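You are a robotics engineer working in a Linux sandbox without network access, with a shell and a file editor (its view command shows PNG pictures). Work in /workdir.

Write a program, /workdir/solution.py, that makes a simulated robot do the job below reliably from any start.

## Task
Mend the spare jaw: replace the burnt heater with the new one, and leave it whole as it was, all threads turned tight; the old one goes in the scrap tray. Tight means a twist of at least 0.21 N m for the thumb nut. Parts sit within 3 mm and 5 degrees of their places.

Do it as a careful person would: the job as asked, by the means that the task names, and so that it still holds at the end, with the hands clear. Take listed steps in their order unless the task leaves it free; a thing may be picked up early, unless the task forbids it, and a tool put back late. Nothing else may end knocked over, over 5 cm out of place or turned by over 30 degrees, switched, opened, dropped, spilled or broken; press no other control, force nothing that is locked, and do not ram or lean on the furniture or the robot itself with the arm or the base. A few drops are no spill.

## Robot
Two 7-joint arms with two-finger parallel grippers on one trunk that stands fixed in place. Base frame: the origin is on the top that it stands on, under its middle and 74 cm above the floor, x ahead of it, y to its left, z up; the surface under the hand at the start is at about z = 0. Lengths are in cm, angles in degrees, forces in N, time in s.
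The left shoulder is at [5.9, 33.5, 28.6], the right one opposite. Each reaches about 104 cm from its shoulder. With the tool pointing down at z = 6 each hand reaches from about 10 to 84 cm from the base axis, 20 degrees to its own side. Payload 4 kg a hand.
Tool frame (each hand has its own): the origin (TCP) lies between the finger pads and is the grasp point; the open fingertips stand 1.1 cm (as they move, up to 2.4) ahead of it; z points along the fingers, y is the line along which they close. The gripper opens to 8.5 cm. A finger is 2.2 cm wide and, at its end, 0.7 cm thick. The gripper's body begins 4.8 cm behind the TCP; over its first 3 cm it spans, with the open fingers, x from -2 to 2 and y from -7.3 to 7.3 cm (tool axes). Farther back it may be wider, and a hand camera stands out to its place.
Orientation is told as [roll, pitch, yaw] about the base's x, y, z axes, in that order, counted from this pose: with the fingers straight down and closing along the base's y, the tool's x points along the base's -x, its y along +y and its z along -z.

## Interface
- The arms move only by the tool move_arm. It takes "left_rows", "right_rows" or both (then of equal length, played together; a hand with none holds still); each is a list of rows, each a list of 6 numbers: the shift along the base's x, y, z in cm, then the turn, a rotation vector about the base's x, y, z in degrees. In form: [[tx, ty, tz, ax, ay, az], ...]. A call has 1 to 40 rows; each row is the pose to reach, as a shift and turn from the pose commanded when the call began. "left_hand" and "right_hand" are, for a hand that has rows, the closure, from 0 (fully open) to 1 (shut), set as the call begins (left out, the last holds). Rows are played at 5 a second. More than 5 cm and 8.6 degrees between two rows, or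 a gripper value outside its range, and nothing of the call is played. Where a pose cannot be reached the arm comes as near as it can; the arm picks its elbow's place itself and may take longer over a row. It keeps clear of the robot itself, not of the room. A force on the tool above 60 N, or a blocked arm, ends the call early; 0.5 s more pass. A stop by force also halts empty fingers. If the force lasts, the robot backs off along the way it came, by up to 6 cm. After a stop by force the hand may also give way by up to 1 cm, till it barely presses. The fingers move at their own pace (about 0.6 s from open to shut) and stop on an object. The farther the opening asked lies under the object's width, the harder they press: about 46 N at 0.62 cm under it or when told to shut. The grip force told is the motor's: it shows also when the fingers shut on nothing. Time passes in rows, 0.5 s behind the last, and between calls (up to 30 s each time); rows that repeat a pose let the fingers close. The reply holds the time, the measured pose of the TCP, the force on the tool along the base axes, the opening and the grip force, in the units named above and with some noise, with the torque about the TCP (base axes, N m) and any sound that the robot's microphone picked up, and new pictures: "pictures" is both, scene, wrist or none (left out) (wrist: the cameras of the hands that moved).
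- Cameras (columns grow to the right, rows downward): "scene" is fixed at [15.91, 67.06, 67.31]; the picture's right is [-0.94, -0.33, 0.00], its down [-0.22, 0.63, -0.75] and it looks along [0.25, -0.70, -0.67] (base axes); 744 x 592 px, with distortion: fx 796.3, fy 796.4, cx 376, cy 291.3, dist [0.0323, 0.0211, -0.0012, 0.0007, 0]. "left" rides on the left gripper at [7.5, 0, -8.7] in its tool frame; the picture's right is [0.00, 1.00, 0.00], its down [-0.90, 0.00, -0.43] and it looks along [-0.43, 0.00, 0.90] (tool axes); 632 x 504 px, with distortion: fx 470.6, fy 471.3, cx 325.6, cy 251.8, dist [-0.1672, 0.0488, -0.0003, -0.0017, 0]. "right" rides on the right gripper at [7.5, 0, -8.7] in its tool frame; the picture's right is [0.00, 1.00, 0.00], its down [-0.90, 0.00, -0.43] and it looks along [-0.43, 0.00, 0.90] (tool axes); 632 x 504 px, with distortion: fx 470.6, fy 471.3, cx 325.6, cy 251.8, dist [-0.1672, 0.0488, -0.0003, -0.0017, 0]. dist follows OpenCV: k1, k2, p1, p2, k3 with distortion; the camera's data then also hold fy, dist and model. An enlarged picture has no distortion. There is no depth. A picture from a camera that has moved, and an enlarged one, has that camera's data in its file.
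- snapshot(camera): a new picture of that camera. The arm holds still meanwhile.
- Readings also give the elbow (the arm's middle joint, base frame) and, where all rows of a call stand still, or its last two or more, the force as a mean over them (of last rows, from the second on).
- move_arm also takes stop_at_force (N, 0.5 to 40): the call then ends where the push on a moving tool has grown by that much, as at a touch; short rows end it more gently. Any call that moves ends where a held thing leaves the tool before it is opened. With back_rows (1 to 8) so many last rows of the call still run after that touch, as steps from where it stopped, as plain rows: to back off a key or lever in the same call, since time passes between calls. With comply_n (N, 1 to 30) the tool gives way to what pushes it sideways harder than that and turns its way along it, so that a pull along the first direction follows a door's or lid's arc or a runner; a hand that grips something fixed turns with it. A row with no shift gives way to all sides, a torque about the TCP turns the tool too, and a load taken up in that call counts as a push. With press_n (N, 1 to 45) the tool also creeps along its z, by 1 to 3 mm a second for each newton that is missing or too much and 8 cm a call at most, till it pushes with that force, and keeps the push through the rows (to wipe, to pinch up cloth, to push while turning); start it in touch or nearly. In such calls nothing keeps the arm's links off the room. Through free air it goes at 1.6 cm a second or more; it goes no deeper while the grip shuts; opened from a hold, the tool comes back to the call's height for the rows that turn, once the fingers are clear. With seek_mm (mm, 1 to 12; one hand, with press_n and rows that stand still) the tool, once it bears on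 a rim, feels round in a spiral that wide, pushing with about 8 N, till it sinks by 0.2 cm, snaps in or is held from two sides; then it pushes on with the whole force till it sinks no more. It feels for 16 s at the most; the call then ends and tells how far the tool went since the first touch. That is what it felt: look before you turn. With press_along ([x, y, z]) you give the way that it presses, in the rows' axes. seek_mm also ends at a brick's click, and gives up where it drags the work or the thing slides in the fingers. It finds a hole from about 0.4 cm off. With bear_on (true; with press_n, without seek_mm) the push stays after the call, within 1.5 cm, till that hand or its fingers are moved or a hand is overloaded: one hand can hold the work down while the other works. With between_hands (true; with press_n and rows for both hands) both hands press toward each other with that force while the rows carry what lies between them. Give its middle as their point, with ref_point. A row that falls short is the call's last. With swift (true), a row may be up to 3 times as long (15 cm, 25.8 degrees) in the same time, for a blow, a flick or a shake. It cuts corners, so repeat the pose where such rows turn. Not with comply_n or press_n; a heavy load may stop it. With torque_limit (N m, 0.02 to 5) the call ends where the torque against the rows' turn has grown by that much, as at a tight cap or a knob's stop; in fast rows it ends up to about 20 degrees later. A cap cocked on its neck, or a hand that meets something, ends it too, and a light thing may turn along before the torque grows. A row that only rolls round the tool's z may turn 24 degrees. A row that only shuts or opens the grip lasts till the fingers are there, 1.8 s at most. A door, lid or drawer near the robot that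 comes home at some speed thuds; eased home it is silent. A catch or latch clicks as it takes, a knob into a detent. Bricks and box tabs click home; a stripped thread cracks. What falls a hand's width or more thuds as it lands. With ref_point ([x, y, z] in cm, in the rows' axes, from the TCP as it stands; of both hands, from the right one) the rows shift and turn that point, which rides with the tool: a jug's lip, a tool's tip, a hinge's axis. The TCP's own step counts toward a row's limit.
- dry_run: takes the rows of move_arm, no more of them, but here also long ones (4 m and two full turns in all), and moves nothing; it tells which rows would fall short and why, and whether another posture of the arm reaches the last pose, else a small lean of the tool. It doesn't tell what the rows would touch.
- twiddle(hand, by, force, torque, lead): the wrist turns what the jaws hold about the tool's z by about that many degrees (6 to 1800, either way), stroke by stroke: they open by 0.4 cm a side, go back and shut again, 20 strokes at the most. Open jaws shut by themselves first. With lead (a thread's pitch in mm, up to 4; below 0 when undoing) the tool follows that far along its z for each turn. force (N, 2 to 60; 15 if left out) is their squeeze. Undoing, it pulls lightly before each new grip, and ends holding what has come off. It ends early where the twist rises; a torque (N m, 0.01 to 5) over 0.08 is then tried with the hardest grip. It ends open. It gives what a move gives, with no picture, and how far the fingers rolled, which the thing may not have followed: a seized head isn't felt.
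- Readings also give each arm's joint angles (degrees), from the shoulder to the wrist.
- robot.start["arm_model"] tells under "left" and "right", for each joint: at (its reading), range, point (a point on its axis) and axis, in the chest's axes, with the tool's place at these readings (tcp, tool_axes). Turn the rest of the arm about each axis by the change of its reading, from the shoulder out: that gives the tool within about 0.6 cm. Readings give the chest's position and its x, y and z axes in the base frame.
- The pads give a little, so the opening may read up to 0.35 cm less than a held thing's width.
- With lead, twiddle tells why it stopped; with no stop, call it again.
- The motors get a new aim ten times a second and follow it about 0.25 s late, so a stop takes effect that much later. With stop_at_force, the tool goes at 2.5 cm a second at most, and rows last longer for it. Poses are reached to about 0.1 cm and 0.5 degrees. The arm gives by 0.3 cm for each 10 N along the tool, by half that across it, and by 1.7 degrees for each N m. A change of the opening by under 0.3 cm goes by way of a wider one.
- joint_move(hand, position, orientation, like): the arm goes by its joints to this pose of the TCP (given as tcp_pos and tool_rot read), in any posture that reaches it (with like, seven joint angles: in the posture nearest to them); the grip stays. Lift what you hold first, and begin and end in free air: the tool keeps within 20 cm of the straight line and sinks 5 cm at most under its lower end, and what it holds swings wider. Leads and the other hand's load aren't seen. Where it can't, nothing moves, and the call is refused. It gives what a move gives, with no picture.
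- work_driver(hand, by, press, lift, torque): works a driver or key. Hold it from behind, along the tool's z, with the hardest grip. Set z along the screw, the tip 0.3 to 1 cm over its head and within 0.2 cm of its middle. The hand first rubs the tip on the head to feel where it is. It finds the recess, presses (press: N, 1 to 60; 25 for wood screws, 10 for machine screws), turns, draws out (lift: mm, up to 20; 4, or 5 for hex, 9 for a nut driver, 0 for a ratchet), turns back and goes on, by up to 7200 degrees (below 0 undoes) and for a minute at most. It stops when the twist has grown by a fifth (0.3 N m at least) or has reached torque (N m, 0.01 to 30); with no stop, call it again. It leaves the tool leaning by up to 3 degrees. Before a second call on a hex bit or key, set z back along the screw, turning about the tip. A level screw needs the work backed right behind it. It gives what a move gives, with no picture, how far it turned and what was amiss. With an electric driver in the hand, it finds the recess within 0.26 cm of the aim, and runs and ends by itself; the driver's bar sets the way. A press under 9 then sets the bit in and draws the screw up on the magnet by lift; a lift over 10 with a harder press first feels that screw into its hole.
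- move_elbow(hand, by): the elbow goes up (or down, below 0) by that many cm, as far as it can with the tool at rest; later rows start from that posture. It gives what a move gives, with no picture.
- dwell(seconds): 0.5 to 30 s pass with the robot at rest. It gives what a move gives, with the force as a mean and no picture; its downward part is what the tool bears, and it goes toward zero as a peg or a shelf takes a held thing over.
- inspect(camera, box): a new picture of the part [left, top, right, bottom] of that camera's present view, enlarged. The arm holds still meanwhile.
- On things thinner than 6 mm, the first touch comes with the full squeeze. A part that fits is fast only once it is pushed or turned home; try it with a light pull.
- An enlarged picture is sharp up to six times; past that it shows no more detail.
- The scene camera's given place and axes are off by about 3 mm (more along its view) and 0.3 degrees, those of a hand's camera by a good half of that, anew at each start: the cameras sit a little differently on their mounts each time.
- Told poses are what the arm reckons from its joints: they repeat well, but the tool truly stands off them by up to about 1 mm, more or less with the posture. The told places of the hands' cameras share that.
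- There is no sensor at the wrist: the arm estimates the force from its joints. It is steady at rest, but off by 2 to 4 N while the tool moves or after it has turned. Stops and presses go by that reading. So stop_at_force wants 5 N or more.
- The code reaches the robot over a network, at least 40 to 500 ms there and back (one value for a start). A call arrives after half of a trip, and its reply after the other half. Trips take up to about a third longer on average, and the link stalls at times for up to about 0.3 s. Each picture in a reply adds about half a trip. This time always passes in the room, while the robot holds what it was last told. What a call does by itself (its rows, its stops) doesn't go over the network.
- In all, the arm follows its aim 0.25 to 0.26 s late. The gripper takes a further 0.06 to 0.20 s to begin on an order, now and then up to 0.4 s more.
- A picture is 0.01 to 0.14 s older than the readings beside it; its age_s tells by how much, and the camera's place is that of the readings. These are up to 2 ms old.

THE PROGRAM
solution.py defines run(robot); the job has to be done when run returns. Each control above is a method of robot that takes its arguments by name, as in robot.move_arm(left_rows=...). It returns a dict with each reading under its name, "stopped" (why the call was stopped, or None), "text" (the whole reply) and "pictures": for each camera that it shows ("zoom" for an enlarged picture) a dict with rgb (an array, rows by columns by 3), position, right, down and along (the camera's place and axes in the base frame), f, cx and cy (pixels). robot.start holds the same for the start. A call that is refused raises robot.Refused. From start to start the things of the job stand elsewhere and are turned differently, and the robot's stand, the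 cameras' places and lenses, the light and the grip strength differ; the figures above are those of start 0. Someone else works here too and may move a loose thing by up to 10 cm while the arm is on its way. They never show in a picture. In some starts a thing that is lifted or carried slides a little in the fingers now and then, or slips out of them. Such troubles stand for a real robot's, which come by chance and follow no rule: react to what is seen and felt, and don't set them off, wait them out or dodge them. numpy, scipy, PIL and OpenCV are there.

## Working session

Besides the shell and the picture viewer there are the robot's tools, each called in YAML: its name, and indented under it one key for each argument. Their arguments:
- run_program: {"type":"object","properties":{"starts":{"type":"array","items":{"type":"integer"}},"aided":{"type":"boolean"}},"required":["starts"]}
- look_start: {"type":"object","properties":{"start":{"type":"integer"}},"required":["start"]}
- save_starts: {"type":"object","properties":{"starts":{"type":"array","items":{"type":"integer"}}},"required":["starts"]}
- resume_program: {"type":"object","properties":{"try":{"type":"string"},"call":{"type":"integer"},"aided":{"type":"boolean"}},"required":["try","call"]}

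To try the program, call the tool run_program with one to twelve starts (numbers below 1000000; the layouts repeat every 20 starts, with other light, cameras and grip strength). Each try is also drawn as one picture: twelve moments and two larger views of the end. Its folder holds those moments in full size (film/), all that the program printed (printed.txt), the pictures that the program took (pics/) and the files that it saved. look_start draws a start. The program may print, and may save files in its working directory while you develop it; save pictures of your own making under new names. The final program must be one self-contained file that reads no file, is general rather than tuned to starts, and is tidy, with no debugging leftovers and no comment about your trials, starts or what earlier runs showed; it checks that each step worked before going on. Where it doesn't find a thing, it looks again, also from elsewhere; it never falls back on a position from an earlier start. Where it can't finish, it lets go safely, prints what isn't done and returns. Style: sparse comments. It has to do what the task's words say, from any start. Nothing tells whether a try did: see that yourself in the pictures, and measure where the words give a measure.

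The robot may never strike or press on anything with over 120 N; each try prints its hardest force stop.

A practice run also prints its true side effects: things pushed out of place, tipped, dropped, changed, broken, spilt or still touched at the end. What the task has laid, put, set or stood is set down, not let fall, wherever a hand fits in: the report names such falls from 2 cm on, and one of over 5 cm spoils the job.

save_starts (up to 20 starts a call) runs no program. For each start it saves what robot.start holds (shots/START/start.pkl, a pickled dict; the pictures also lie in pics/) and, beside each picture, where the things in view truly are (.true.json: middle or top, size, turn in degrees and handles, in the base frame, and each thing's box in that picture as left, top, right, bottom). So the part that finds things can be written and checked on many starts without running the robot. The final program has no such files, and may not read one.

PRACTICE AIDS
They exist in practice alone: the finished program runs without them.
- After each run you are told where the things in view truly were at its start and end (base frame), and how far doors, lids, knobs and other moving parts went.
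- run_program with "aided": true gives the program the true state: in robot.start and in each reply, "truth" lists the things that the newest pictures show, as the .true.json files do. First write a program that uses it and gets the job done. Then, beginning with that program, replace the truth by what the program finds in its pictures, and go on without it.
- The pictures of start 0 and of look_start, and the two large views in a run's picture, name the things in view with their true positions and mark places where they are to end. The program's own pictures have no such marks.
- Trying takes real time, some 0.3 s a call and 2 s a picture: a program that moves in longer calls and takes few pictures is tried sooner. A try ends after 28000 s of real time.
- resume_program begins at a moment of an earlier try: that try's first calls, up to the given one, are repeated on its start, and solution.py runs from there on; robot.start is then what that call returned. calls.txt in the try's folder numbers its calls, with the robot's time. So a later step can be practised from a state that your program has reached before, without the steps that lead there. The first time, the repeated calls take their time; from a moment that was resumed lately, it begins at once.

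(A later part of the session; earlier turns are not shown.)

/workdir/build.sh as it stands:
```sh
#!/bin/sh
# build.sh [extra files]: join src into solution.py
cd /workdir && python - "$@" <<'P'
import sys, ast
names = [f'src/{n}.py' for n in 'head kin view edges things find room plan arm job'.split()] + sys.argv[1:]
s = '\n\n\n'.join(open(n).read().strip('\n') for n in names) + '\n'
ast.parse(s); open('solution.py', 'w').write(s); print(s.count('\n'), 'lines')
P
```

```bash
cd /workdir && cat src/view.py src/edges.py src/things.py
```

```text
class View:
    """A picture with its camera. `mount` corrects the camera's told place and axes."""

    def __init__(self, picture, mount=None, opening=None):
        self.rgb = np.asarray(picture["rgb"], np.float32)[..., :3]
        self.smooth = cv2.GaussianBlur(self.rgb, (0, 0), 0.8)
        self.opening, self.tool = opening, None
        self.size = np.array(self.rgb.shape[1::-1])
        self.told_position = np.array(picture["position"], float)
        told = np.array([picture["right"], picture["down"], picture["along"]])
        self.told_axes = Rotation.from_matrix(told).as_matrix()
        self.focal = np.array([picture["f"], picture.get("fy", picture["f"])])
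        self.centre = np.array([picture["cx"], picture["cy"]])
        self.dist = picture.get("dist", np.zeros(5))
        self.set_mount(np.zeros(6) if mount is None else mount)
        self.sort_colours()

    def sort_colours(self):
        """Rate each pixel, from 0 to 1, as lit, green table top, red, surely bare, and yellow."""
        red, green, blue = np.log(self.smooth + 6).transpose(2, 0, 1)
        tint = np.stack([green - red, green - blue, green])
        greenish = (tint[0] > 0.15) & (tint[1] > 0) & (tint[1] < 0.4)
        usual = np.median(tint[:, greenish], 1) if greenish.mean() > 0.02 else np.array([0.32, 0.2, 4.7])
        over_red, over_blue, light = tint - usual[:, None, None].astype(np.float32)
        self.lit = ramp(light, -1.1, -0.8)
        self.table = ramp(over_red, -0.22, -0.14) * ramp(-np.abs(over_blue), -0.3, -0.2)
        self.red = ramp(-over_red, 0.6, 0.75) * ramp(-over_blue, -0.1, 0.05)
        self.bare = np.maximum(self.table * ramp(over_red, -0.12, -0.06), self.red)
        self.yellow = ramp(over_blue, 0.4, 0.6) * ramp(-over_red, 0.3, 0.4)

    def set_mount(self, mount):
        self.position = self.told_position + mount[:3] @ self.told_axes
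        self.axes = turn(mount[3:]) @ self.told_axes

    def project(self, points):
        local = (points - self.position) @ self.axes.T
        depth = np.maximum(local[..., 2], 1e-3)
        x, y = local[..., 0] / depth, local[..., 1] / depth
        k1, k2, p1, p2, k3 = self.dist
        r2 = np.minimum(x * x + y * y, 2.0)
        gain = 1 + r2 * (k1 + r2 * (k2 + r2 * k3))
        u = x * gain + 2 * p1 * x * y + p2 * (r2 + 2 * x * x)
        v = y * gain + 2 * p2 * x * y + p1 * (r2 + 2 * y * y)
        return np.clip(np.stack([u, v], -1) * self.focal + self.centre, -1e4, 1e4)

    def sample(self, image, pixels, outside=0.0):
        """Values of an image at a 2-D array of pixels."""
        return cv2.remap(image, pixels.astype(np.float32), None, cv2.INTER_LINEAR,
                         borderMode=cv2.BORDER_CONSTANT, borderValue=(outside,) * 3)

    def sees(self, points):
        """Which points lie in the picture and not behind the fingers."""
        pixels = self.project(points)
        inside = ((pixels > 4) & (pixels < self.size - 5)).all(-1)
        if self.opening is None:
            return inside
        side, low = np.moveaxis((pixels - self.centre) / self.focal, -1, 0)
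        beyond = np.abs(side) - 0.039 * self.opening
        return inside & ~((beyond > -0.01) & (low > 0.07) & (beyond < 0.12 + 1.2 * (low - 0.07)))


@dataclass
class Edges:
    """Points on a thing's edges in its own frame, with the way that the edges run.

    Level outlines run anticlockwise. `sign` tells whether the picture gets redder (1) or less
    red (-1) outwards; 0 is any change.
    """
    points: np.ndarray
    tangents: np.ndarray
    sign: np.ndarray

    def __add__(self, other):
        return Edges(*(np.concatenate([a, b]) for a, b in zip(vars(self).values(), vars(other).values())))

    def only(self, keep):
        return Edges(self.points[keep], self.tangents[keep], self.sign[keep])

    def facing(self, eye):
        """How far the eye stands outside each point of a level outline."""
        return ((eye - self.points) * np.cross(self.tangents, UP)).sum(1)

    def in_view(self, view, rot, origin):
        """The points in the base frame, their pixels, and the direction across the edge in the picture."""
        points = self.points @ rot.T + origin
        pixels = view.project(points)
        along = view.project(points + 0.01 * self.tangents @ rot.T) - pixels
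        return points, pixels, unit(along[:, ::-1] * [-1, 1])


def lines(starts, ends, step=0.2, sign=0, least=8):
    points, tangents = [], []
    for start, end in zip(np.array(starts, float), np.array(ends, float)):
        length = np.linalg.norm(end - start)
        trim = min(0.2, length / 8)
        run = np.linspace(trim, length - trim, int(max(least, (length - 2 * trim) / step)))[:, None]
        points.append(start + run * unit(end - start))
        tangents.append(0 * run + unit(end - start))
    return Edges(np.vstack(points), np.vstack(tangents), np.full(sum(map(len, points)), sign))


def corners(half_x, half_y, z, centre=(0, 0)):
    return np.array([[1, 1, 0], [-1, 1, 0], [-1, -1, 0], [1, -1, 0]]) * [half_x, half_y, 0] + [*centre, z]


def loop(points, step=0.2, sign=0):
    return lines(points, np.roll(points, -1, 0), step, sign)


def circle(radius, z, centre=(0, 0), count=48):
    spokes = axes(np.linspace(0, 360, count, endpoint=False))
    return Edges(spokes[..., 0] * radius + [*centre, z], spokes[..., 1], np.zeros(count, int))


def hidden(points, eye, boxes):
    """Which points have one of the boxes (low corner, high corner) between them and the eye."""
    ray = eye - points
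    ray = np.where(np.abs(ray) < 1e-9, 1e-9, ray)
    result = np.zeros(len(points), bool)
    for box in boxes:
        a, b = (np.array(box)[:, None] - points) / ray
        enter, leave = np.minimum(a, b).max(1), np.maximum(a, b).min(1)
        result |= (enter < leave) & (leave > 0) & (enter < 1)
    return result


def match_edges(view, edges, rot, origin, reach):
    """For each edge point in sight, the nearby pixel on a picture edge that runs the same way."""
    points, pixels, normals = edges.in_view(view, rot, origin)
    steps = np.arange(-reach - 1, reach + 1.1, 0.5)
    profile = view.sample(view.smooth, pixels[:, None] + normals[:, None] * steps[:, None])
    slope = profile[:, 2:] - profile[:, :-2]
    signed = edges.sign[:, None] * (slope[..., 0] - slope[..., 1])
    strength = np.where(edges.sign[:, None] == 0, np.linalg.norm(slope, axis=2), signed)
    steps = steps[1:-1]
    peaks = (strength[:, 1:-1] >= strength[:, 2:]) & (strength[:, 1:-1] > strength[:, :-2])
    rating = peaks * np.sqrt(np.maximum(strength[:, 1:-1], 0)) * np.exp(-0.5 * (steps[1:-1] / reach) ** 2)
    best, rows = rating.argmax(1) + 1, np.arange(len(points))
    before, peak, after = (strength[rows, best + k] for k in (-1, 0, 1))
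    offset = steps[best] + 0.25 * (before - after) / np.minimum(before - 2 * peak + after, -1e-6)
    seen = view.sees(points)
    weight = np.where(rating.max(1) > 0, np.clip((peak - 2) / 6, 0, 1), 0)
    return edges.points[seen], (pixels + normals * offset[:, None])[seen], normals[seen], weight[seen]


def fit_edges(targets, guess, spread, reaches, tolerance=1.0):
    """Adjust some values till the edges of each target (view, shape, place) meet those of its picture.

    `place(values, view)` gives the shape's pose. Returns the values and the share of edge points that fit.
    """
    values = guess = np.array(guess, float)

    def misses(values, matches):
        parts = []
        for (view, _, place), (points, pixels, normals, _) in zip(targets, matches):
            rot, origin = place(values, view)
            parts.append(((view.project(points @ rot.T + origin) - pixels) * normals).sum(1))
        return np.concatenate(parts)

    for reach in reaches:
        matches = []
        for view, shape, place in targets:
            rot, origin = place(values, view)
            matches.append(match_edges(view, shape((view.position - origin) @ rot), rot, origin, reach))
        weight = np.concatenate([match[3] for match in matches])
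        if len(weight) < 12:
            return values, 0.0

        def cost(values):
            miss = misses(values, matches) * 4 / reach
            return np.r_[weight * np.sign(miss) * np.sqrt(np.log1p(miss ** 2)), (values - guess) / spread]

        values = least_squares(cost, values, x_scale=spread, max_nfev=15).x
    return values, float(np.mean(weight * (np.abs(misses(values, matches)) < tolerance)))


STUD = 6.2
STUD_TOP = 8.3
PLATE_HALF = (11.5, 5.24)
TRAY_HALF = (8.0, 5.5)
TRAY_FLOOR = 0.5


@dataclass(eq=False)
class Kind:
    """A sort of loose part. Its frame has the origin in its middle and x along its length.

    `seat` is the height of its middle on the jaw, `bite` how far over its underside the fingers end,
    `marks` are the holes, seams and ribs on its faces, `pitches` and `rolls` the ways in which it may lie.
    It has a `top` if it matters which way up it is.
    """
    name: str
    half: tuple
    seat: float
    bite: float
    opening: float
    marks: Edges
    pitches: tuple
    rolls: tuple = (0,)
    top: bool = False
    hub: tuple = ()
    dark: bool = False

    @property
    def round(self):
        return self.half[0] == self.half[1]

    def rest(self, pitch=0.0):
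        """How high its middle is over its lowest point."""
        return self.half[0] * np.abs(sin(pitch)) + self.half[2] * np.abs(cos(pitch))

    def rim(self, half_x, half_y, z):
        return circle(half_x, z) if self.round else loop(corners(half_x, half_y, z), 0.3)

    def face(self, eye):
        """The edges that show best from above."""
        rim = self.rim(*self.half)
        if not (self.round or self.top):
            rim.points[(np.abs(rim.tangents[:, 0]) < 0.5) & (rim.facing(eye) > 0.5), 2] *= -1
        return rim + self.marks.only(self.marks.points[:, 2] == self.half[2])

    def outline(self, eye):
        """All the edges that can be seen from the eye."""
        half_x, half_y, top = self.half
        radius, neck = self.hub or (0, -top)
        blocks = [(half_x, half_y, neck, top)] + [(radius, radius, -top, neck)] * bool(self.hub)
        edges = self.marks
        for half_x, half_y, low, high in blocks:
            sides = unit(np.cross(eye, UP)) * [[half_x], [-half_x]] if self.round else corners(half_x, half_y, 0)
            edges += self.rim(half_x, half_y, low) + self.rim(half_x, half_y, high)
            edges += lines(at_height(sides, low), at_height(sides, high))
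        x, y, z = (edges.points + np.multiply.outer([0.1, 0.3, 0.6, 1.0, 1.5], unit(eye - edges.points))).T
        behind = np.zeros(len(x), bool)
        for half_x, half_y, low, high in blocks:
            beside = np.hypot(x, y) - half_x if self.round else np.maximum(np.abs(x) - half_x, np.abs(y) - half_y)
            behind |= (np.max([beside, low - z, z - high], 0) < -0.02).any(1)
        return edges.only(~behind)


def bore(radius, half_height, x=0.0):
    return circle(radius, half_height, (x, 0), 28) + circle(radius, -half_height, (x, 0), 28)


RIBS = lines(*[[(x, y, 1.0) for y in (-1.12, -0.48, -0.08, 0.48, 1.12)] for x in (-4.6, 4.6)], step=0.6)
BAR_MARKS = bore(0.45, 0.9, STUD) + bore(0.45, 0.9, -STUD) + RIBS + loop(corners(4.7, 0.88, -0.9), 0.3)
SEAMS = loop(corners(0.8, 0.76, 3.7)[:, ::-1]) + loop(corners(0.8, 0.76, -3.7)[:, ::-1])
LEANS = tuple(range(-56, 57, 8))

NUT = Kind("thumb nut", (1.47, 1.47, 0.8), 8.2, 0.2, 4.2, bore(0.43, 0.8), (0, 25, 55, 90, 125, 155, 180),
           top=True, hub=(0.9, -0.2))
SLEEVE = Kind("spacer sleeve", (1.05, 1.05, 0.8), 6.6, 0.45, 3.6, bore(0.47, 0.8), (0, 25, 55, 90))
BAR = Kind("crimp bar", (7.5, 1.5, 0.9), 4.9, 0.25, 4.4, BAR_MARKS, (*LEANS, 90), (0, 45, -45, 90), top=True)
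BAR_ON_EDGE = replace(BAR, half=(7.5, 0.9, 1.5), top=False)
HEATER = Kind("new heater", (4.5, 0.76, 0.8), 4.3, 0.55, 3.0, SEAMS, LEANS, (0, 45))
BURNT = replace(HEATER, name="burnt heater", bite=0.6, dark=True)

JAW_BLOCKS = [((-8.25, -2.45, 0), (8.25, 2.45, 3.9)), ((-2.7, 2.5, 0), (2.7, 4.7, 3.0)),
              ((-7.7, -1.7, 4), (7.7, 1.7, 6.1)),
              ((-STUD - 1.6, -1.6, 5), (-STUD + 1.6, 1.6, 9.1)), ((STUD - 1.6, -1.6, 5), (STUD + 1.6, 1.6, 9.1))]


def jaw_edges(eye):
    """The fixed edges of the jaw: its red plate, the label on it and the brass body."""
    plate = loop(corners(*PLATE_HALF, 0.74, (0, 0.24)), sign=-1)
    plate.points[plate.facing(eye) > 0, 2] = 0
    body = loop(corners(8.29, 2.51, 4.0), sign=1)
    edges = plate + loop(corners(7.53, 0.715, 0.79, (0, -3.92)), sign=1) + body.only(body.facing(eye) < 0)
    return edges.only(~hidden(edges.points, eye, JAW_BLOCKS))


def fingertip_edges(_):
    """The front and inner edges of the open fingertips, in the tool's frame."""
    ends = np.array([[(0.86, 4.355, 1.1), (-0.9, 4.28, 1.1)], [(0.86, 4.955, 1.1), (0.7, 4.28, 1.1)]])
    return lines(*ends, least=24) + lines(*ends * [1, -1, 1], least=24)
```

```bash
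cd /workdir && cat src/find.py src/room.py
```

```text
def search(view, evidence, z, half, centre, radius, cell, band, is_round=False):
    """Where a level rectangle or disc of high evidence, with low evidence round it, best fits.

    Gives (score, x, y, yaw) for each fair fit, the best first; a perfect one scores 1.
    """
    span = np.arange(-radius - half[0] - band[1], radius + half[0] + band[1], cell)
    x, y = np.meshgrid(span + centre[0], span + centre[1])
    points = np.stack([x, y, np.full_like(x, z)], -1)
    plan = view.sample(evidence, view.project(points)) * view.sees(points)
    count = int((np.hypot(*half) + band[1]) / cell) + 1
    u, v = np.meshgrid(*[np.arange(-count, count + 1) * cell] * 2)
    best, best_yaw = np.full(x.shape, -1.0), np.zeros(x.shape)
    for yaw in [0] if is_round else range(0, 180, 5):
        local = np.stack([u, v], -1) @ axes(yaw)[:2, :2]
        depth = np.hypot(u, v) - half[0] if is_round else (np.abs(local) - half).max(-1)
        inside, outside = depth < 0, (depth > band[0]) & (depth < band[1])
        kernel = (inside / inside.sum() - outside / outside.sum()) / 2
        score = cv2.filter2D(plan.astype(np.float32), -1, kernel, borderType=cv2.BORDER_CONSTANT)
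        best_yaw[score > best] = yaw
        best = np.maximum(best, score)
    best[np.hypot(x - centre[0], y - centre[1]) > radius] = -1
    peaks = np.argwhere((best == ndimage.maximum_filter(best, int(3 / cell))) & (best > 0.3))
    return sorted(((best[i, j], x[i, j], y[i, j], best_yaw[i, j]) for i, j in peaks), reverse=True)


def snap(view, shape, guess, z, span, swing):
    """The place near a guess at which the shape lies on the most edges."""
    shifts = np.stack(np.meshgrid(*[np.linspace(-span, span, 21)] * 2, [0]), -1).reshape(-1, 1, 3)
    best = (-1.0, guess)
    for yaw in guess[2] + np.arange(-swing, swing + 0.1):
        rot, origin = frame([*guess[:2], yaw], z)
        points, _, across = shape((view.position - origin) @ rot).in_view(view, rot, origin)
        pixels = view.project(points + shifts)
        slope = view.sample(view.smooth, pixels + across) - view.sample(view.smooth, pixels - across)
        strength = np.linalg.norm(slope, axis=2)
        score = (strength / (strength + 20) * view.sees(points + shifts)).mean(1)
        best = max(best, (score.max(), np.r_[guess[:2] + shifts[score.argmax(), 0, :2], yaw]), key=lambda b: b[0])
    return best[1]


def find_jaw(views, centre=(40, 0), radius=55):
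    fits = [(None, 0.6)]
    for view in views:
        for score, *guess in search(view, view.red - view.table, 0.8, PLATE_HALF, centre, radius, 0.4, (0.4, 2.0))[:1]:
            for flip in (0, 180) if score > 0.45 else ():
                start = snap(view, jaw_edges, guess + UP * flip, 0.0, 1.0, 4)
                target = (view, jaw_edges, lambda values, _: frame(values))
                fits.append(fit_edges([target], start, np.array([1, 1, 3]), (8, 4, 2)))
    return max(fits, key=lambda fit: fit[1])[0]


def find_tray(views, centre=(40, 0), radius=55):
    found = [(0.6,)]
    for view in views:
        found += search(view, view.yellow - view.table, 2.0, TRAY_HALF, centre, radius, 0.4, (1.0, 2.5))
    return np.array(max(found)[1:]) if len(max(found)) > 1 else None


def calibrate(views, jaw):
    """Fit the jaw's place and the camera's mount to views of the jaw taken with open fingers."""

    def placed(pose):
        def place(values, view):
            view.set_mount(values[3:])
            return pose or frame(values[:3])
        return place

    targets = [(view, jaw_edges, placed(None)) for view in views]
    spread = np.array([1, 1, 3] + [0.2] * 6)
    values, _ = fit_edges(targets, np.r_[jaw, np.zeros(6)], spread, (8, 4, 2))
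    for view in views:
        unmasked = copy(view)
        unmasked.opening = None
        targets.append((unmasked, fingertip_edges, placed(view.tool)))
    values, quality = fit_edges(targets, values, spread, (8, 4, 2, 2))
    return values[:3], values[3:], quality


def part_candidates(view, kind, centre, radius):
    """Patches on the bench that have about the size of the part."""
    evidence = (1 - 2 * view.table) * (1 if kind.dark else view.lit)
    cell = 0.1 if kind.round and radius < 20 else 0.2
    return search(view, evidence, 2 * kind.rest(), kind.half[:2], centre, radius, cell, (0.3, 1.1), kind.round)


def fit_part(view, kind, guess, z, span=0.6):
    """The place of an upright part near a guess, and how well it fits."""
    start = snap(view, kind.face, np.array(guess, float), z, span, 0 if kind.round else 4)
    spread = np.array([0.3, 0.3, 0.01 if kind.round else 3])
    place, quality = fit_edges([(view, kind.face, lambda values, _: frame(values, z))], start, spread, (3, 2, 2), 1.5)
    rot, origin = frame(place, z)
    in_sight = view.sees(kind.face(UP * 100).points @ rot.T + origin).mean()
    return place, quality * min(1.0, in_sight / 0.9)


def fit_held(view, kind, rot, origin):
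    """How an upright part lies off its expected pose: (along, across, up, pitch, yaw) in its frame, and the fit."""
    start = snap(view, kind.face, at_height(origin, np.degrees(np.arctan2(rot[1, 0], rot[0, 0]))), origin[2], 0.5, 0)

    def place(values, _):
        return rot @ turn([0, values[3], values[4]]), origin + rot @ values[:3]

    guess = np.r_[(at_height(start, origin[2]) - origin) @ rot, 0, 0]
    spread = np.array([0.3, 0.1, 0.1, 1.0, 0.01 if kind.round else 0.5])
    return fit_edges([(view, kind.face, place)], guess, spread, (6, 3, 2), 1.5)


def edge_maps(view):
    """For eight directions, how well an edge across that direction stands out near each pixel."""
    down, right = np.gradient(view.smooth, axis=(0, 1))
    slopes = np.array([np.linalg.norm(right * cos(a) + down * sin(a), axis=2) for a in np.arange(8) * 22.5])
    steepest = slopes.max(0)
    maps = (slopes > 0.93 * steepest) * ramp(steepest, 1.5, 8).astype(np.float32)
    maps = [cv2.GaussianBlur(cv2.dilate(layer, np.ones((3, 3))), (0, 0), 1.8) for layer in maps]
    return np.array([layer - 0.7 * cv2.GaussianBlur(layer, (0, 0), 8) for layer in maps])


def edge_scores(view, maps, kind, rot, origins):
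    """How much of the part's outline would lie on edges of the picture, at each of these origins."""
    middle = origins.mean(0)
    edges = kind.outline((view.position - middle) @ rot)
    points, _, across = edges.only(slice(None, None, len(edges.sign) // 32 + 1)).in_view(view, rot, middle)
    way = np.rint(np.degrees(np.arctan2(across[:, 1], across[:, 0])) / 22.5).astype(int) % 8
    pixels = np.clip(view.project(points + (origins - middle)[:, None]) + 0.5, 0, view.size - 1).astype(int)
    return maps[way, pixels[..., 1], pixels[..., 0]].mean(1)


def rough_poses(views, kind, centre, radius, gap, cell=0.3):
    """Poses in which the part would be borne, cover no bare bench and lie on edges in all views, the best first."""
    span = np.arange(-radius, radius, cell)
    grid = np.stack(np.meshgrid(span + centre[0], span + centre[1], np.arange(0.2, 10, cell), indexing="ij"), -1)
    points, gaps = grid.reshape(len(span), -1, 3), gap(grid)
    seen = [view.sees(points) for view in views]
    bare = sum(view.sample(view.bare, view.project(points)) * s for view, s in zip(views, seen))
    solid = (bare < np.minimum(sum(seen) - 1.2, 1.3)).reshape(gaps.shape) & (gaps > 0.05)
    cells = np.argwhere(solid & (np.indices(solid.shape).sum(0) % 2 < 1 + kind.round))
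    drop = np.minimum(gaps, grid[..., 2])[tuple(cells.T)]
    solid = np.pad(solid, 30, constant_values=((1, 1), (1, 1), (0, 1)))
    probes = np.vstack([np.eye(3), -np.eye(3)]) * (np.array(kind.half) - 0.35) / cell
    maps, found = [edge_maps(view) for view in views], []
    for pitch, roll in product(kind.pitches, kind.rolls):
        borne = cells[drop < kind.rest(pitch) + 0.9 + 0.6 * bool(roll)]
        for yaw in range(0, 180, 6) if not kind.round else range(0, 360, 20) if pitch % 180 else [0]:
            rot, spots = axes(yaw, pitch, roll), borne
            for probe in np.rint(probes @ rot.T).astype(int):
                spots = spots[solid[tuple((spots + 30 + probe).T)]]
            origins, scores = grid[tuple(spots.T)], np.zeros(len(spots))
            for view, layers, keep in zip(views, maps, (800, 200, 40, 30)) if len(spots) else ():
                scores += edge_scores(view, layers, kind, rot, origins)
                best = np.argsort(-scores)[:keep]
                origins, scores = origins[best], scores[best]
            found += [(score, (*origin, yaw, pitch, roll)) for score, origin in zip(scores, origins)]
    return np.array([pose for _, pose in sorted(found, reverse=True)])


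def locate(views, kind, centre, radius, gap):
    """Search for a part that may lie in any way. `gap` tells how far points are from known things.

    Gives the likeliest poses, each with its roll added and with how well it fits, the best first.
    """
    poses, fits = rough_poses(views, kind, centre, radius, gap) if len(views) > 1 else [], []
    targets = [(view, kind.outline, lambda values, _: (axes(*values[3:]), values[:3])) for view in views]
    spread = np.array([0.4, 0.4, 0.4, 10, 10, 0.01 if kind.round else 10])
    while len(poses) and len(fits) < 36:
        guesses = [poses[0], poses[0] * [1, 1, 1, 1, 1, -1] + [0, 0, 0, 0, 180, 0]][:1 + (kind is BAR)]
        for guess, roll in product(guesses, (0,) if kind.round else (0, -18, 18)):
            fits.append(fit_edges(targets, guess + [0, 0, 0, 0, 0, roll], spread, (6, 4, 2), 1.2))
        spines = axes(*poses[:, 3:].T)[..., 2 if kind.round else 0]
        alike = (np.abs(spines @ spines[0]) > cos(14)) & (poses[:, 5] == poses[0, 5])
        poses = poses[~alike | (cdist(poses[:1, :3], poses[:, :3])[0] > 0.9)]
    return sorted(fits, key=lambda fit: -fit[1])


@dataclass
class Box:
    """An upright box that stands on the bench."""
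    place: np.ndarray
    half: tuple
    top: float

    def __post_init__(self):
        self.rot, self.origin = frame(self.place)

    def distance(self, points):
        beyond = np.abs((points - self.origin) @ self.rot) - [*self.half, self.top]
        return np.linalg.norm(np.maximum(beyond, 0), axis=-1)


def boxes_at(place, blocks):
    return [Box(place + axes(place[2]) @ [x, y, 0], half, top) for x, y, *half, top in blocks]


def jaw_boxes(place):
    """The plate, the brass body and the terminal block."""
    return boxes_at(place, [(0, 0.24, *PLATE_HALF, 0.8), (0, 0, 8.3, 2.5, 4.0), (0, 3.6, 2.7, 1.1, 3.0)])


def tray_boxes(place):
    x, y = np.array(TRAY_HALF) - 0.2
    walls = [(side * x, 0, 0.2, y, 3.0) for side in (-1, 1)] + [(0, side * y, x, 0.2, 3.0) for side in (-1, 1)]
    return boxes_at(place, [(0, 0, x, y, TRAY_FLOOR), *walls])


def part_box(kind, pose):
    return Box(pose[[0, 1, 3]], (kind.rest(pose[4] + 90), kind.half[1]), pose[2] + kind.rest(pose[4]))


class Room:
    """What stands round the arms: boxes for known things, and a height map for the rest.

    The map starts high and is carved down wherever a picture shows bare bench.
    """
    CORNER = np.array([-25.0, -70.0, 0.0])
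    UNSEEN = 30

    def __init__(self):
        self.cells = np.moveaxis(np.mgrid[:130, :141, :1], 0, -1)[:, :, 0] + self.CORNER
        self.height = np.full(self.cells.shape[:2], self.UNSEEN)
        self.things = {"mast": [Box(np.array([-1.8, 0, 0]), (9.5, 2.9), 11.5), Box(np.zeros(3), (4.6, 4.6), 7.0)]}
        self.back, self.wall = np.zeros(3), np.inf
        self.field = None

    def note(self, owner, boxes):
        self.things[owner] = boxes
        self.field = None

    def carve(self, view):
        bare = cv2.erode(view.table, np.ones((3, 3), np.uint8))
        for level in range(0, self.UNSEEN, 2):
            points = self.cells + UP * level
            free = (view.sample(bare, view.project(points)) > 0.8) & view.sees(points)
            self.height[free] = np.minimum(self.height[free], level)
        self.field = None

    def put_wall(self, back):
        """Take a wall to stand where the bench ends in this direction."""
        self.back, self.wall = back, np.percentile(self.cells[self.height == 0] @ back, 99.5) - 3

    def gap_to_things(self, points, without=()):
        boxes = chain(*(boxes for owner, boxes in self.things.items() if owner not in without))
        return np.min([box.distance(points) for box in boxes], 0)

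    def gaps(self, points, fingers, floor, spared):
        """How far each point is from everything.

        Points of the fingers may come near the bench, the spared things and whatever is lower than their floor.
        """
        if self.field is None:
            height = ndimage.grey_opening(np.where(self.gap_to_things(self.cells) < 2.0, 0, self.height), 3)
            height[height <= 2] = -1
            self.field = ndimage.distance_transform_edt(np.arange(self.UNSEEN + 15) > height[..., None])
        gaps = ndimage.map_coordinates(self.field, np.moveaxis(points - self.CORNER, -1, 0), order=1, mode="nearest")
        gaps = np.minimum(gaps, self.wall - points @ self.back)
        for owner, boxes in self.things.items():
            for box in boxes:
                rows = points[..., 2].min(1) < box.top + 6
                exempt = fingers & ((floor[rows, None] > box.top) | (owner in spared))
                gaps[rows] = np.where(exempt, gaps[rows], np.minimum(gaps[rows], box.distance(points[rows])))
        return np.where(fingers, gaps, np.minimum(gaps, points[..., 2]))

    def spots(self, part, near, yaws, length):
        """Places on bare bench for a part, with the free width round each."""
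        breadth = part.kind.half[1]
        bare = ndimage.grey_opening(self.height, 2) == 0
        free = np.minimum(ndimage.distance_transform_edt(bare), self.gap_to_things(self.cells, [part]))
        cells = self.cells[::2, ::2].reshape(-1, 3)
        cells = cells[np.linalg.norm(cells[:, :2] - near, axis=1) < 32]
        places = np.vstack([at_height(cells, yaw) for yaw in yaws])
        along = np.stack([cos(places[:, 2]), sin(places[:, 2])])
        spine = places[:, :2].T[..., None] + along[..., None] * np.linspace(-1, 1, 7) * max(length - breadth, 0)
        width = ndimage.map_coordinates(free, spine - self.CORNER[:2, None, None], order=1).min(1) - breadth
        return places[width > 2.5], width[width > 2.5]
```

```bash
cd /workdir && cat src/plan.py; cat dev/trace.py; cat dev/show.sh; cat dev/pic.py; cat dev/drops.py
```

```text
TIP = 2.35
CARRY = 12.4
HIGH = 38.0
WIDE = 8.6
CAMERA = np.array([7.5, 0.0, -8.8])
PARKED = np.array([0.0, -20.0, 0.0, 75.0, 0.0, 60.0, 90.0])
POLE = np.c_[np.linspace([-0.5, 0, 13], [-22, 0, 92], 20), np.full(20, 3.0)]
SPHERES = [2, 10, 5, 8]
LEAST_GAP = np.repeat([0.0, -0.15, 0.5, 0.5], SPHERES)
WANTED_GAP = np.repeat([1.6, 0.8, 3.5, 3.5], SPHERES)


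def hand_spheres(opening, load):
    """Spheres (x, y, z, radius) in the tool's frame: the two ends of the load, the fingers and the body."""
    finger = [(x, 0.35, TIP - 0.4, 0.4) for x in (-0.7, 0.7)] + [(x, 0.7, 0.3, 0.75) for x in (-0.4, 0.4)]
    finger += [(0, 1.2, -1.5, 1.5)]
    fingers = [(x, side * (opening / 2 + y), z, radius) for x, y, z, radius in finger for side in (-1, 1)]
    body = [(0, y, -6.8, 2.4) for y in (-5, 0, 5)] + [(-0.8, 0, -11, 4.6), (7.5, 0, -10.8, 3.0)]
    return np.array([(*end, 0.8) for end in load] + fingers + body)


def link_centres(points):
    return np.concatenate([points[:, 2:7], (points[:, [2, 3, 5]] + points[:, [3, 4, 6]]) / 2], 1)


@dataclass
class Plan:
    """A route of hand poses. With a posture, the arm swings into it first."""
    cost: float
    arm: "Arm"
    posture: np.ndarray
    route: np.ndarray
    index: int


class Planner:
    """Picks, out of many routes, those that one arm can follow with room to spare."""

    def __init__(self, joints, other, sign, room):
        self.joints, self.sign, self.room = joints, sign, room
        self.shoulder = joints.points[0, :2]
        self.failures = []
        parked = other.frames(PARKED[None])[0]
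        bases = [(*arm.points[0, :2], z, 6.0) for arm in (joints, other) for z in (4, 12, 20, 28)]
        self.body = np.vstack([POLE, bases, np.c_[link_centres(parked)[0], np.full(8, 6.0)], [*parked[0, 7], 10.0]])

    def azimuth(self, poses):
        away = poses[..., :2] - self.shoulder
        return np.degrees(np.arctan2(away[..., 1], away[..., 0]))

    def off_middle(self, poses):
        """How far the hand is turned from the middle of its wrist's range."""
        return poses[..., 3] - self.azimuth(poses) - 180

    def unwind(self, routes):
        """Shift the yaws by full turns into the wrist's range; a turn on the spot keeps its size and sense."""
        routes = np.array(routes, float)
        shifts = wrap(self.off_middle(routes)) - self.off_middle(routes)
        for i in range(1, routes.shape[1]):
            on_the_spot = (routes[:, i, :2] == routes[:, i - 1, :2]).all(1)
            shifts[on_the_spot, i] = shifts[on_the_spot, i - 1]
        routes[..., 3] += shifts
        return routes

    def ready(self, poses):
        """High poses in front of the robot, from which these poses can be approached."""
        reach = np.clip(np.linalg.norm(poses[:, :2] - self.shoulder, axis=1), 32, 46)
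        azimuth = np.clip(self.azimuth(poses), -55, 55)
        place = self.shoulder + reach[:, None] * np.c_[cos(azimuth), sin(azimuth)]
        return pose_at(np.c_[place, poses[:, 3]], HIGH)

    def postures(self, poses, swivel):
        q = np.tile([0.0, 30, 0, 90, 0, 60, 0], (len(poses), 1))
        q[:, 0], q[:, 6] = -self.sign * self.azimuth(poses), -self.sign * self.off_middle(poses)
        rot = tool_axes(poses[:, 3], poses[:, 4])
        for share in np.minimum(np.arange(12) / 6, 1):
            q[:, 2] = swivel * share
            q, _ = self.joints.step(q, poses[:, :3], rot, np.array([1.0, 1, 0, 1, 1, 1, 1]))
        return q

    def clearance(self, q, tcp, rot, hands, spared):
        """The gap round each sphere of the hand and the arm. The load counts only when it is over the jaw's height."""
        centres = tcp[:, None] + hands[..., :3] @ np.swapaxes(rot, 1, 2)
        centres = np.concatenate([centres, link_centres(self.joints.frames(q)[0])], 1)
        floor = tcp[:, 2] + TIP * rot[:, 2, 2] - 1.1 * np.abs(rot[:, 2, 0])
        to_room = self.room.gaps(centres, LEAST_GAP <= 0, floor, spared)
        to_body = cdist(centres.reshape(-1, 3), self.body[:, :3]) - self.body[:, 3]
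        gaps = np.minimum(to_room, to_body.min(1).reshape(len(q), -1)) - np.r_[hands[0, :, 3], [5.0] * SPHERES[-1]]
        gaps[:, :2][centres[:, :2, 2] < 9.5] = np.inf
        return gaps

    def risks(self, q, routes, hands, spared):
        """Follow each route from its posture; rate how near it comes to things and to the joints' ends."""
        low, high = self.joints.limits.T
        gaps, margin = np.full((len(q), sum(SPHERES)), np.inf), np.full(len(q), np.inf)
        alive, q = np.arange(len(q)), q.copy()
        for leg in range(routes.shape[1] - 1):
            change = routes[:, leg + 1] - routes[:, leg]
            count = int(np.ceil((np.abs(change[alive]) / [5, 5, 5, 20, 10]).max(initial=0)))
            for share in np.linspace(0, 1, count + 1)[1:]:
                if not len(alive):
                    break
                poses = routes[alive, leg] + change[alive] * share
                tcp, rot, now = poses[:, :3], tool_axes(poses[:, 3], poses[:, 4]), q[alive]
                for _ in range(3):
                    now, error = self.joints.step(now, tcp, rot)
                q[alive] = now
                slack = np.minimum(now - low, high - now) - [0, 0, 0, 0, 0, 0, 8]
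                margin[alive] = np.minimum(margin[alive], np.where(error < 0.3, slack.min(1), -1))
                gaps[alive] = np.minimum(gaps[alive], self.clearance(now, tcp, rot, hands[alive], spared))
                alive = alive[(margin[alive] > 3) & (gaps[alive] > LEAST_GAP).all(1)]
        risk = 2.5 * np.maximum(WANTED_GAP - gaps, 0).sum(1) + 0.5 * np.maximum(20 - margin, 0) + np.abs(q[:, 2]) / 15
        return np.where(np.isin(np.arange(len(q)), alive), risk, np.inf)

    def choose(self, arm, routes, costs, hands, spared, thorough):
        """The best plans for these routes, from where the arm is or, with an empty hand, from a fresh posture.

        The cheapest routes are tried first, till one is good enough. A thorough search tries all, from all postures.
        """
        routes = self.unwind(routes)
        for pose in self.failures:
            costs = costs + 15 * (np.abs(wrap(routes - pose)) < [1, 1, 1, 20, 8]).all(2).any(1)
        ready, now = self.ready(routes[:, 0]), np.tile(arm.pose, (len(routes), 1))
        entries = [(swivel, ready, ready, 6 + abs(swivel) / 10) for swivel in (0, -40, 40) if thorough or not arm.load]
        if not arm.parked:
            entries.append((np.nan, now, at_height(now, max(arm.pose[2], CARRY)), 0))
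        swivels = np.repeat([entry[0] for entry in entries], len(routes))
        paths = np.vstack([np.concatenate([np.stack(entry[1:3], 1), routes], 1) for entry in entries])
        effort = np.abs(np.diff(paths, axis=1)) @ [0.03, 0.03, 0.03, 0.012, 0]
        effort = effort.sum(1) + (np.abs(self.off_middle(paths[:, 2:])).max(1) / 105) ** 4
        effort += np.concatenate([costs + entry[3] for entry in entries])

        order, plans, size = np.argsort(effort)[:5000], [], 5000 if thorough else 32
        while len(order) and not (plans and plans[0].cost < effort[order[0]] + 3 + size / 32):
            batch, order, size = order[:size], order[size:], 2 * size
            fresh = ~np.isnan(swivels[batch])
            q = np.tile(arm.joints, (len(batch), 1))
            if fresh.any():
                q[fresh] = self.postures(paths[batch[fresh], 0], swivels[batch[fresh]])
            risks = self.risks(q, paths[batch], hands[batch % len(routes)], spared)
            plans += [Plan(effort[i] + risk, arm, posture if anew else None, paths[i, 2:], i % len(routes))
                      for i, risk, posture, anew in zip(batch, risks, q, fresh) if np.isfinite(risk)]
            plans.sort(key=lambda plan: plan.cost)
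        return plans


import sys, time as _time, traceback
_run = run
def _f(a): return np.round(np.asarray(a, float), 2).tolist()
_seen = set()
def _changes(r):
    new = [str((t['name'][:6], t['centre'], t['yaw'], t['tilt'])) for t in r.get('truth', []) if 'centre' in t and 'leaf' not in t['name']]
    new = [x for x in new if x not in _seen]; _seen.update(new); return 'TRUTH ' + ' '.join(new) if new else ''
class _Proxy:
    def __init__(s, r): s._r, s.start, s.Refused, s.n = r, r.start, r.Refused, 0
    def __getattr__(s, name):
        def call(**kw):
            s.n += 1
            r = getattr(s._r, name)(**kw)
            side = kw.get('hand') or kw.get('camera') or ('left' if 'left_rows' in kw else 'right')
            known = ('time:', 'left_', 'right_', 'chest ', 'left joints allow', 'right joints allow')
            extra = ' | '.join(l[:260] for l in r['text'].split('\n') if l and not l.startswith(known))
            if name == 'snapshot':
                print('#%d snap' % s.n, side, _changes(r))
            elif name == 'dry_run':
                if 'every row' not in extra: print('#%d DRY' % s.n, extra)
            else:
                g = lambda k: r[side + '_' + k]
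                o = {k: v for k, v in kw.items() if not k.endswith('rows') and k not in ('position', 'orientation', 'like', 'hand')}
                print('#%d t%.0f' % (s.n, r['time']), name[:2], side[0], len(kw.get(side + '_rows', [])), {k[-6:]: round(v, 2) for k, v in o.items()} or '', g('tcp_pos'), g('tool_rot'), 'F', g('wrist_force'), 'Mz', g('moment')[2], 'w', g('grip_width'), 'j', [round(x) for x in g('joint angles')], ('!! ' + extra) if extra else '')
            return r
        return call
def _show(v):
    if isinstance(v, Part): return '%s<%s %s>' % (v.kind.name, v.place, None if v.pose is None else _f(v.pose))
    if isinstance(v, Kind): return v.name
    if isinstance(v, Plan): return 'Plan(%s %.1f %s %s)' % (v.arm.side, v.cost, None if v.posture is None else np.round(v.posture).tolist(), np.round(v.route[:2][-1], 1).tolist())
    if isinstance(v, (str, bool, np.bool_, type(None))): return str(v)
    if isinstance(v, (float, int, np.floating)): return '%.2f' % v
    if isinstance(v, np.ndarray): return str(_f(v)) if v.size < 10 and v.ndim == 1 else '.'
    if isinstance(v, (tuple, list)): return '(' + ' '.join(_show(x) for x in v[:4]) + ')' if not (v and isinstance(v[0], (Plan, View))) else '%d' % len(v)
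    return '.'
def _wrap(f, name, before):
    def g(*a, **k):
        if before: print('>>', name, *[_show(x) for x in a if _show(x) != '.'])
        t = _time.process_time(); r = f(*a, **k); t = _time.process_time() - t
        if not before: print('  =', name, *[_show(x) for x in a if _show(x) != '.'], '->', _show(r), '(%.1fs)' % t if t > 0.5 else '')
        return r
    return g
for _n in ('bring', 'find', 'unscrew', 'tighten', 'set_down', 'fit', 'pick', 'close_on'): setattr(Job, _n, _wrap(getattr(Job, _n), _n, True))
for _n in ('approach', 'plan', 'sight', 'verify_seat', 'is_caught'): setattr(Job, _n, _wrap(getattr(Job, _n), _n, False))
for _n in ('fit_held', 'fit_part', 'calibrate', 'find_jaw', 'find_tray', 'part_candidates', 'locate', 'settle'): globals()[_n] = _wrap(globals()[_n], _n, False)
def run(robot):
    out = sys.stdout; sys.stdout = open('log.txt', 'w', buffering=1)
    try: _run(_Proxy(robot))
    except Exception: traceback.print_exc(file=sys.stdout)
    print('CPU %.0f' % _time.process_time())
    sys.stdout = out
    L = open('log.txt').read().split('\n')
    print(L[-3][:200], '|', L[-2], '|', [l[:60] for l in L if l.startswith(('thumb', 'spacer', 'crimp', 'new h', 'burnt'))][:4])
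#!/bin/sh
# show.sh run from to [width]
sed -n "$2,$3p" /workdir/runs/$1/log.txt | sed -E "s/ j \[[^]]*\]//; s/ F \[[^]]*\] Mz [-0-9.]*//; s/stopped in row ([0-9]+) \((right|left) hand\): the force on.*/F-stop \1/" | cut -c1-${4:-210}
"""pic.py run callno... -> prints picture files of those snapshot calls"""
import sys,glob,re
d='/workdir/runs/'+sys.argv[1]; L=[int(re.match(r'#(\d+)',l)[1]) for l in open(d+'/log.txt') if re.match(r'#\d+ snap',l)]
files=sorted((f for f in glob.glob(d+'/pics/*.png') if '/000_' not in f),key=lambda f:int(f.split('/')[-1].split('_')[0]))
print(' '.join(files[L.index(int(a))] for a in sys.argv[2:]))

import json
def _work(self, steps):
    rng = np.random.default_rng(int(abs(self.robot.start['right_tcp_pos'][0]) * 1000))
    views = self.survey()
    heater = Part(HEATER, self.jaw, self.jaw.copy(), LOST, 0.0)
    if not any(self.sight(heater, view, (35, 0), 50) for view in views[::-1]): self.find(heater)
    self.choose_main(heater); self.measure_jaw(); heater.home = self.jaw
    print('MOUNT', self.main.side, self.main.mount.tolist(), self.jaw.tolist())
    nuts, sleeves = ([self.seated_part(kind, along) for along in (-STUD, STUD)] for kind in (NUT, SLEEVE))
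    bar, burnt = self.seated_part(BAR), self.seated_part(BURNT)
    known = {}
    def truth(part):
        out = []
        for cam in ('scene', self.arm.side):
            for t in self.robot.snapshot(camera=cam).get('truth', []):
                if t['name'] == part.kind.name and 'centre' in t and t not in out: out.append(t)
        return out
    def cycle(part, goal, count):
        for k in range(count):
            self.back_off()
            for _ in range(3):
                if not self.arm.load: self.pick(part, goal)
            arm = self.arm
            if not arm.load: return
            others = [t['centre'] for t in truth(part) if t['centre'][2] < 9.5]
            plans = self.delivery_plans(part, goal) or self.delivery_plans(part, BENCH)
            a, b = arm.pose, plans[0].route[0]
            share = rng.uniform(0, 1); p = a + share * (b - a)
            arm.go(p)
            arm.load = None; arm.grip(2 * part.kind.half[1] + 0.7); self.robot.dwell(seconds=4)
            arm.go(at_height(arm.pose, 24), opening=WIDE)
            T = [t for t in truth(part) if all(np.linalg.norm(np.subtract(t['centre'], c)) > .3 for c in others)]
            print('DROP', part.kind.name, 'from', _f(p), 'to', [(t['centre'], t['yaw'], t['tilt']) for t in T])
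            self.put(part, LOST)
            if not T: return
            t = T[0]; c = np.array(t['centre']); tilt = t['tilt']
            plain = c[2] < 1.1 and (min(tilt, 180 - tilt) < 3 and part.kind is not BAR or tilt < 3)
            if not plain:
                yaw = arm.pose[3]
                for dist, by in ((30, 0), (30, 120), (30, 240)):
                    if self.look_at(c, dist, yaw + by + np.array([-30, 0, 30]), [self.arm]): print('VIEW', part.kind.name, json.dumps([t['centre'], t['yaw'], t['tilt']]))
                self.room.note(part, [Box(np.r_[c[:2], t['yaw']], part.kind.half, c[2] + 1.5)])
                return
            self.put(part, BENCH, [*c[:2], t['yaw']])
            goal = SEAT if part.kind is not BURNT else TRAY
    for part, goal, n in ((heater, SEAT, 2), (nuts[0], BENCH, 4), (nuts[1], BENCH, 4), (sleeves[0], BENCH, 4), (sleeves[1], BENCH, 4), (bar, BENCH, 3), (burnt, TRAY, 2)):
        try: cycle(part, goal, n)
        except (Mishap, IndexError) as m:
            print('MISHAP', part.kind.name, m)
            try:
                self.back_off()
                if self.arm.load: self.bring(part, BENCH)
            except Mishap: pass
    steps.clear()
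Job.work = _work
```

```bash
cd /workdir && ./build.sh dev/trace.py
```

```text
1671 lines
```

run_program:
  starts: [313,305]
  aided: true

```text
start 313: the program ran to its end; ended at 1055 s after 434 calls; force stops 0; side effects: none; picture: runs/022_start313/film.png
truly, at the start (base frame, cm): new heater middle [12.2, 3.1, 0.8], turned 156.0 degrees; crimp bar middle [26.5, 0.0, 5.0], turned -90.0 degrees; spacer sleeve middle [26.5, 6.2, 6.6], turned -90.0 degrees; spacer sleeve middle [26.5, -6.2, 6.6], turned -90.0 degrees; thumb nut middle [26.5, 6.2, 8.2], turned -90.0 degrees; thumb nut middle [26.5, -6.2, 8.2], turned -90.0 degrees; scrap top [26.5, -25.0, 0.5], turned -90.0 degrees; leaflet middle [54.0, -7.9, 13.3], turned -71.0 degrees; scrap tray middle [26.5, -25.0, 1.5], turned -90.0 degrees
truly, at the end (base frame, cm): crimp bar middle [26.5, 0.0, 5.0], turned -90.0 degrees; spacer sleeve middle [26.5, 6.3, 6.6], turned -90.0 degrees; spacer sleeve middle [26.6, -6.3, 6.6], turned -60.0 degrees; thumb nut middle [26.5, 6.2, 8.2], turned 23.0 degrees; thumb nut middle [26.5, -6.2, 8.2], turned -5.0 degrees; burnt heater middle [26.5, -25.1, 1.3], turned -90.0 degrees; scrap top [26.5, -25.0, 0.5], turned -90.0 degrees
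The jaw is mended. | CPU 68 | []

start 305: the program ran to its end; ended at 1046 s after 447 calls; force stops 0; side effects: none; picture: runs/022_start305/film.png
truly, at the start (base frame, cm): new heater middle [3.8, 9.8, 0.8], turned 139.0 degrees; crimp bar middle [21.5, 0.0, 5.0], turned -90.0 degrees; spacer sleeve middle [21.5, 6.2, 6.6], turned -90.0 degrees; spacer sleeve middle [21.5, -6.2, 6.6], turned -90.0 degrees; thumb nut middle [21.5, 6.2, 8.2], turned -90.0 degrees; thumb nut middle [21.5, -6.2, 8.2], turned -90.0 degrees; scrap top [21.5, -25.0, 0.5], turned -90.0 degrees; leaflet middle [48.6, 3.3, 13.3], turned -87.0 degrees; scrap tray middle [21.5, -25.0, 1.5], turned -90.0 degrees
truly, at the end (base frame, cm): crimp bar middle [21.5, -0.1, 5.0], turned -90.0 degrees; spacer sleeve middle [21.5, 6.1, 6.6], turned 0.0 degrees; spacer sleeve middle [21.5, -6.3, 6.6], turned 30.0 degrees; thumb nut middle [21.5, 6.2, 8.2], turned -65.0 degrees; thumb nut middle [21.5, -6.2, 8.2], turned 24.0 degrees; burnt heater middle [22.1, -25.6, 1.3], turned -90.0 degrees; scrap top [21.5, -25.0, 0.5], turned -90.0 degrees
The jaw is mended. | CPU 64 | []
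```

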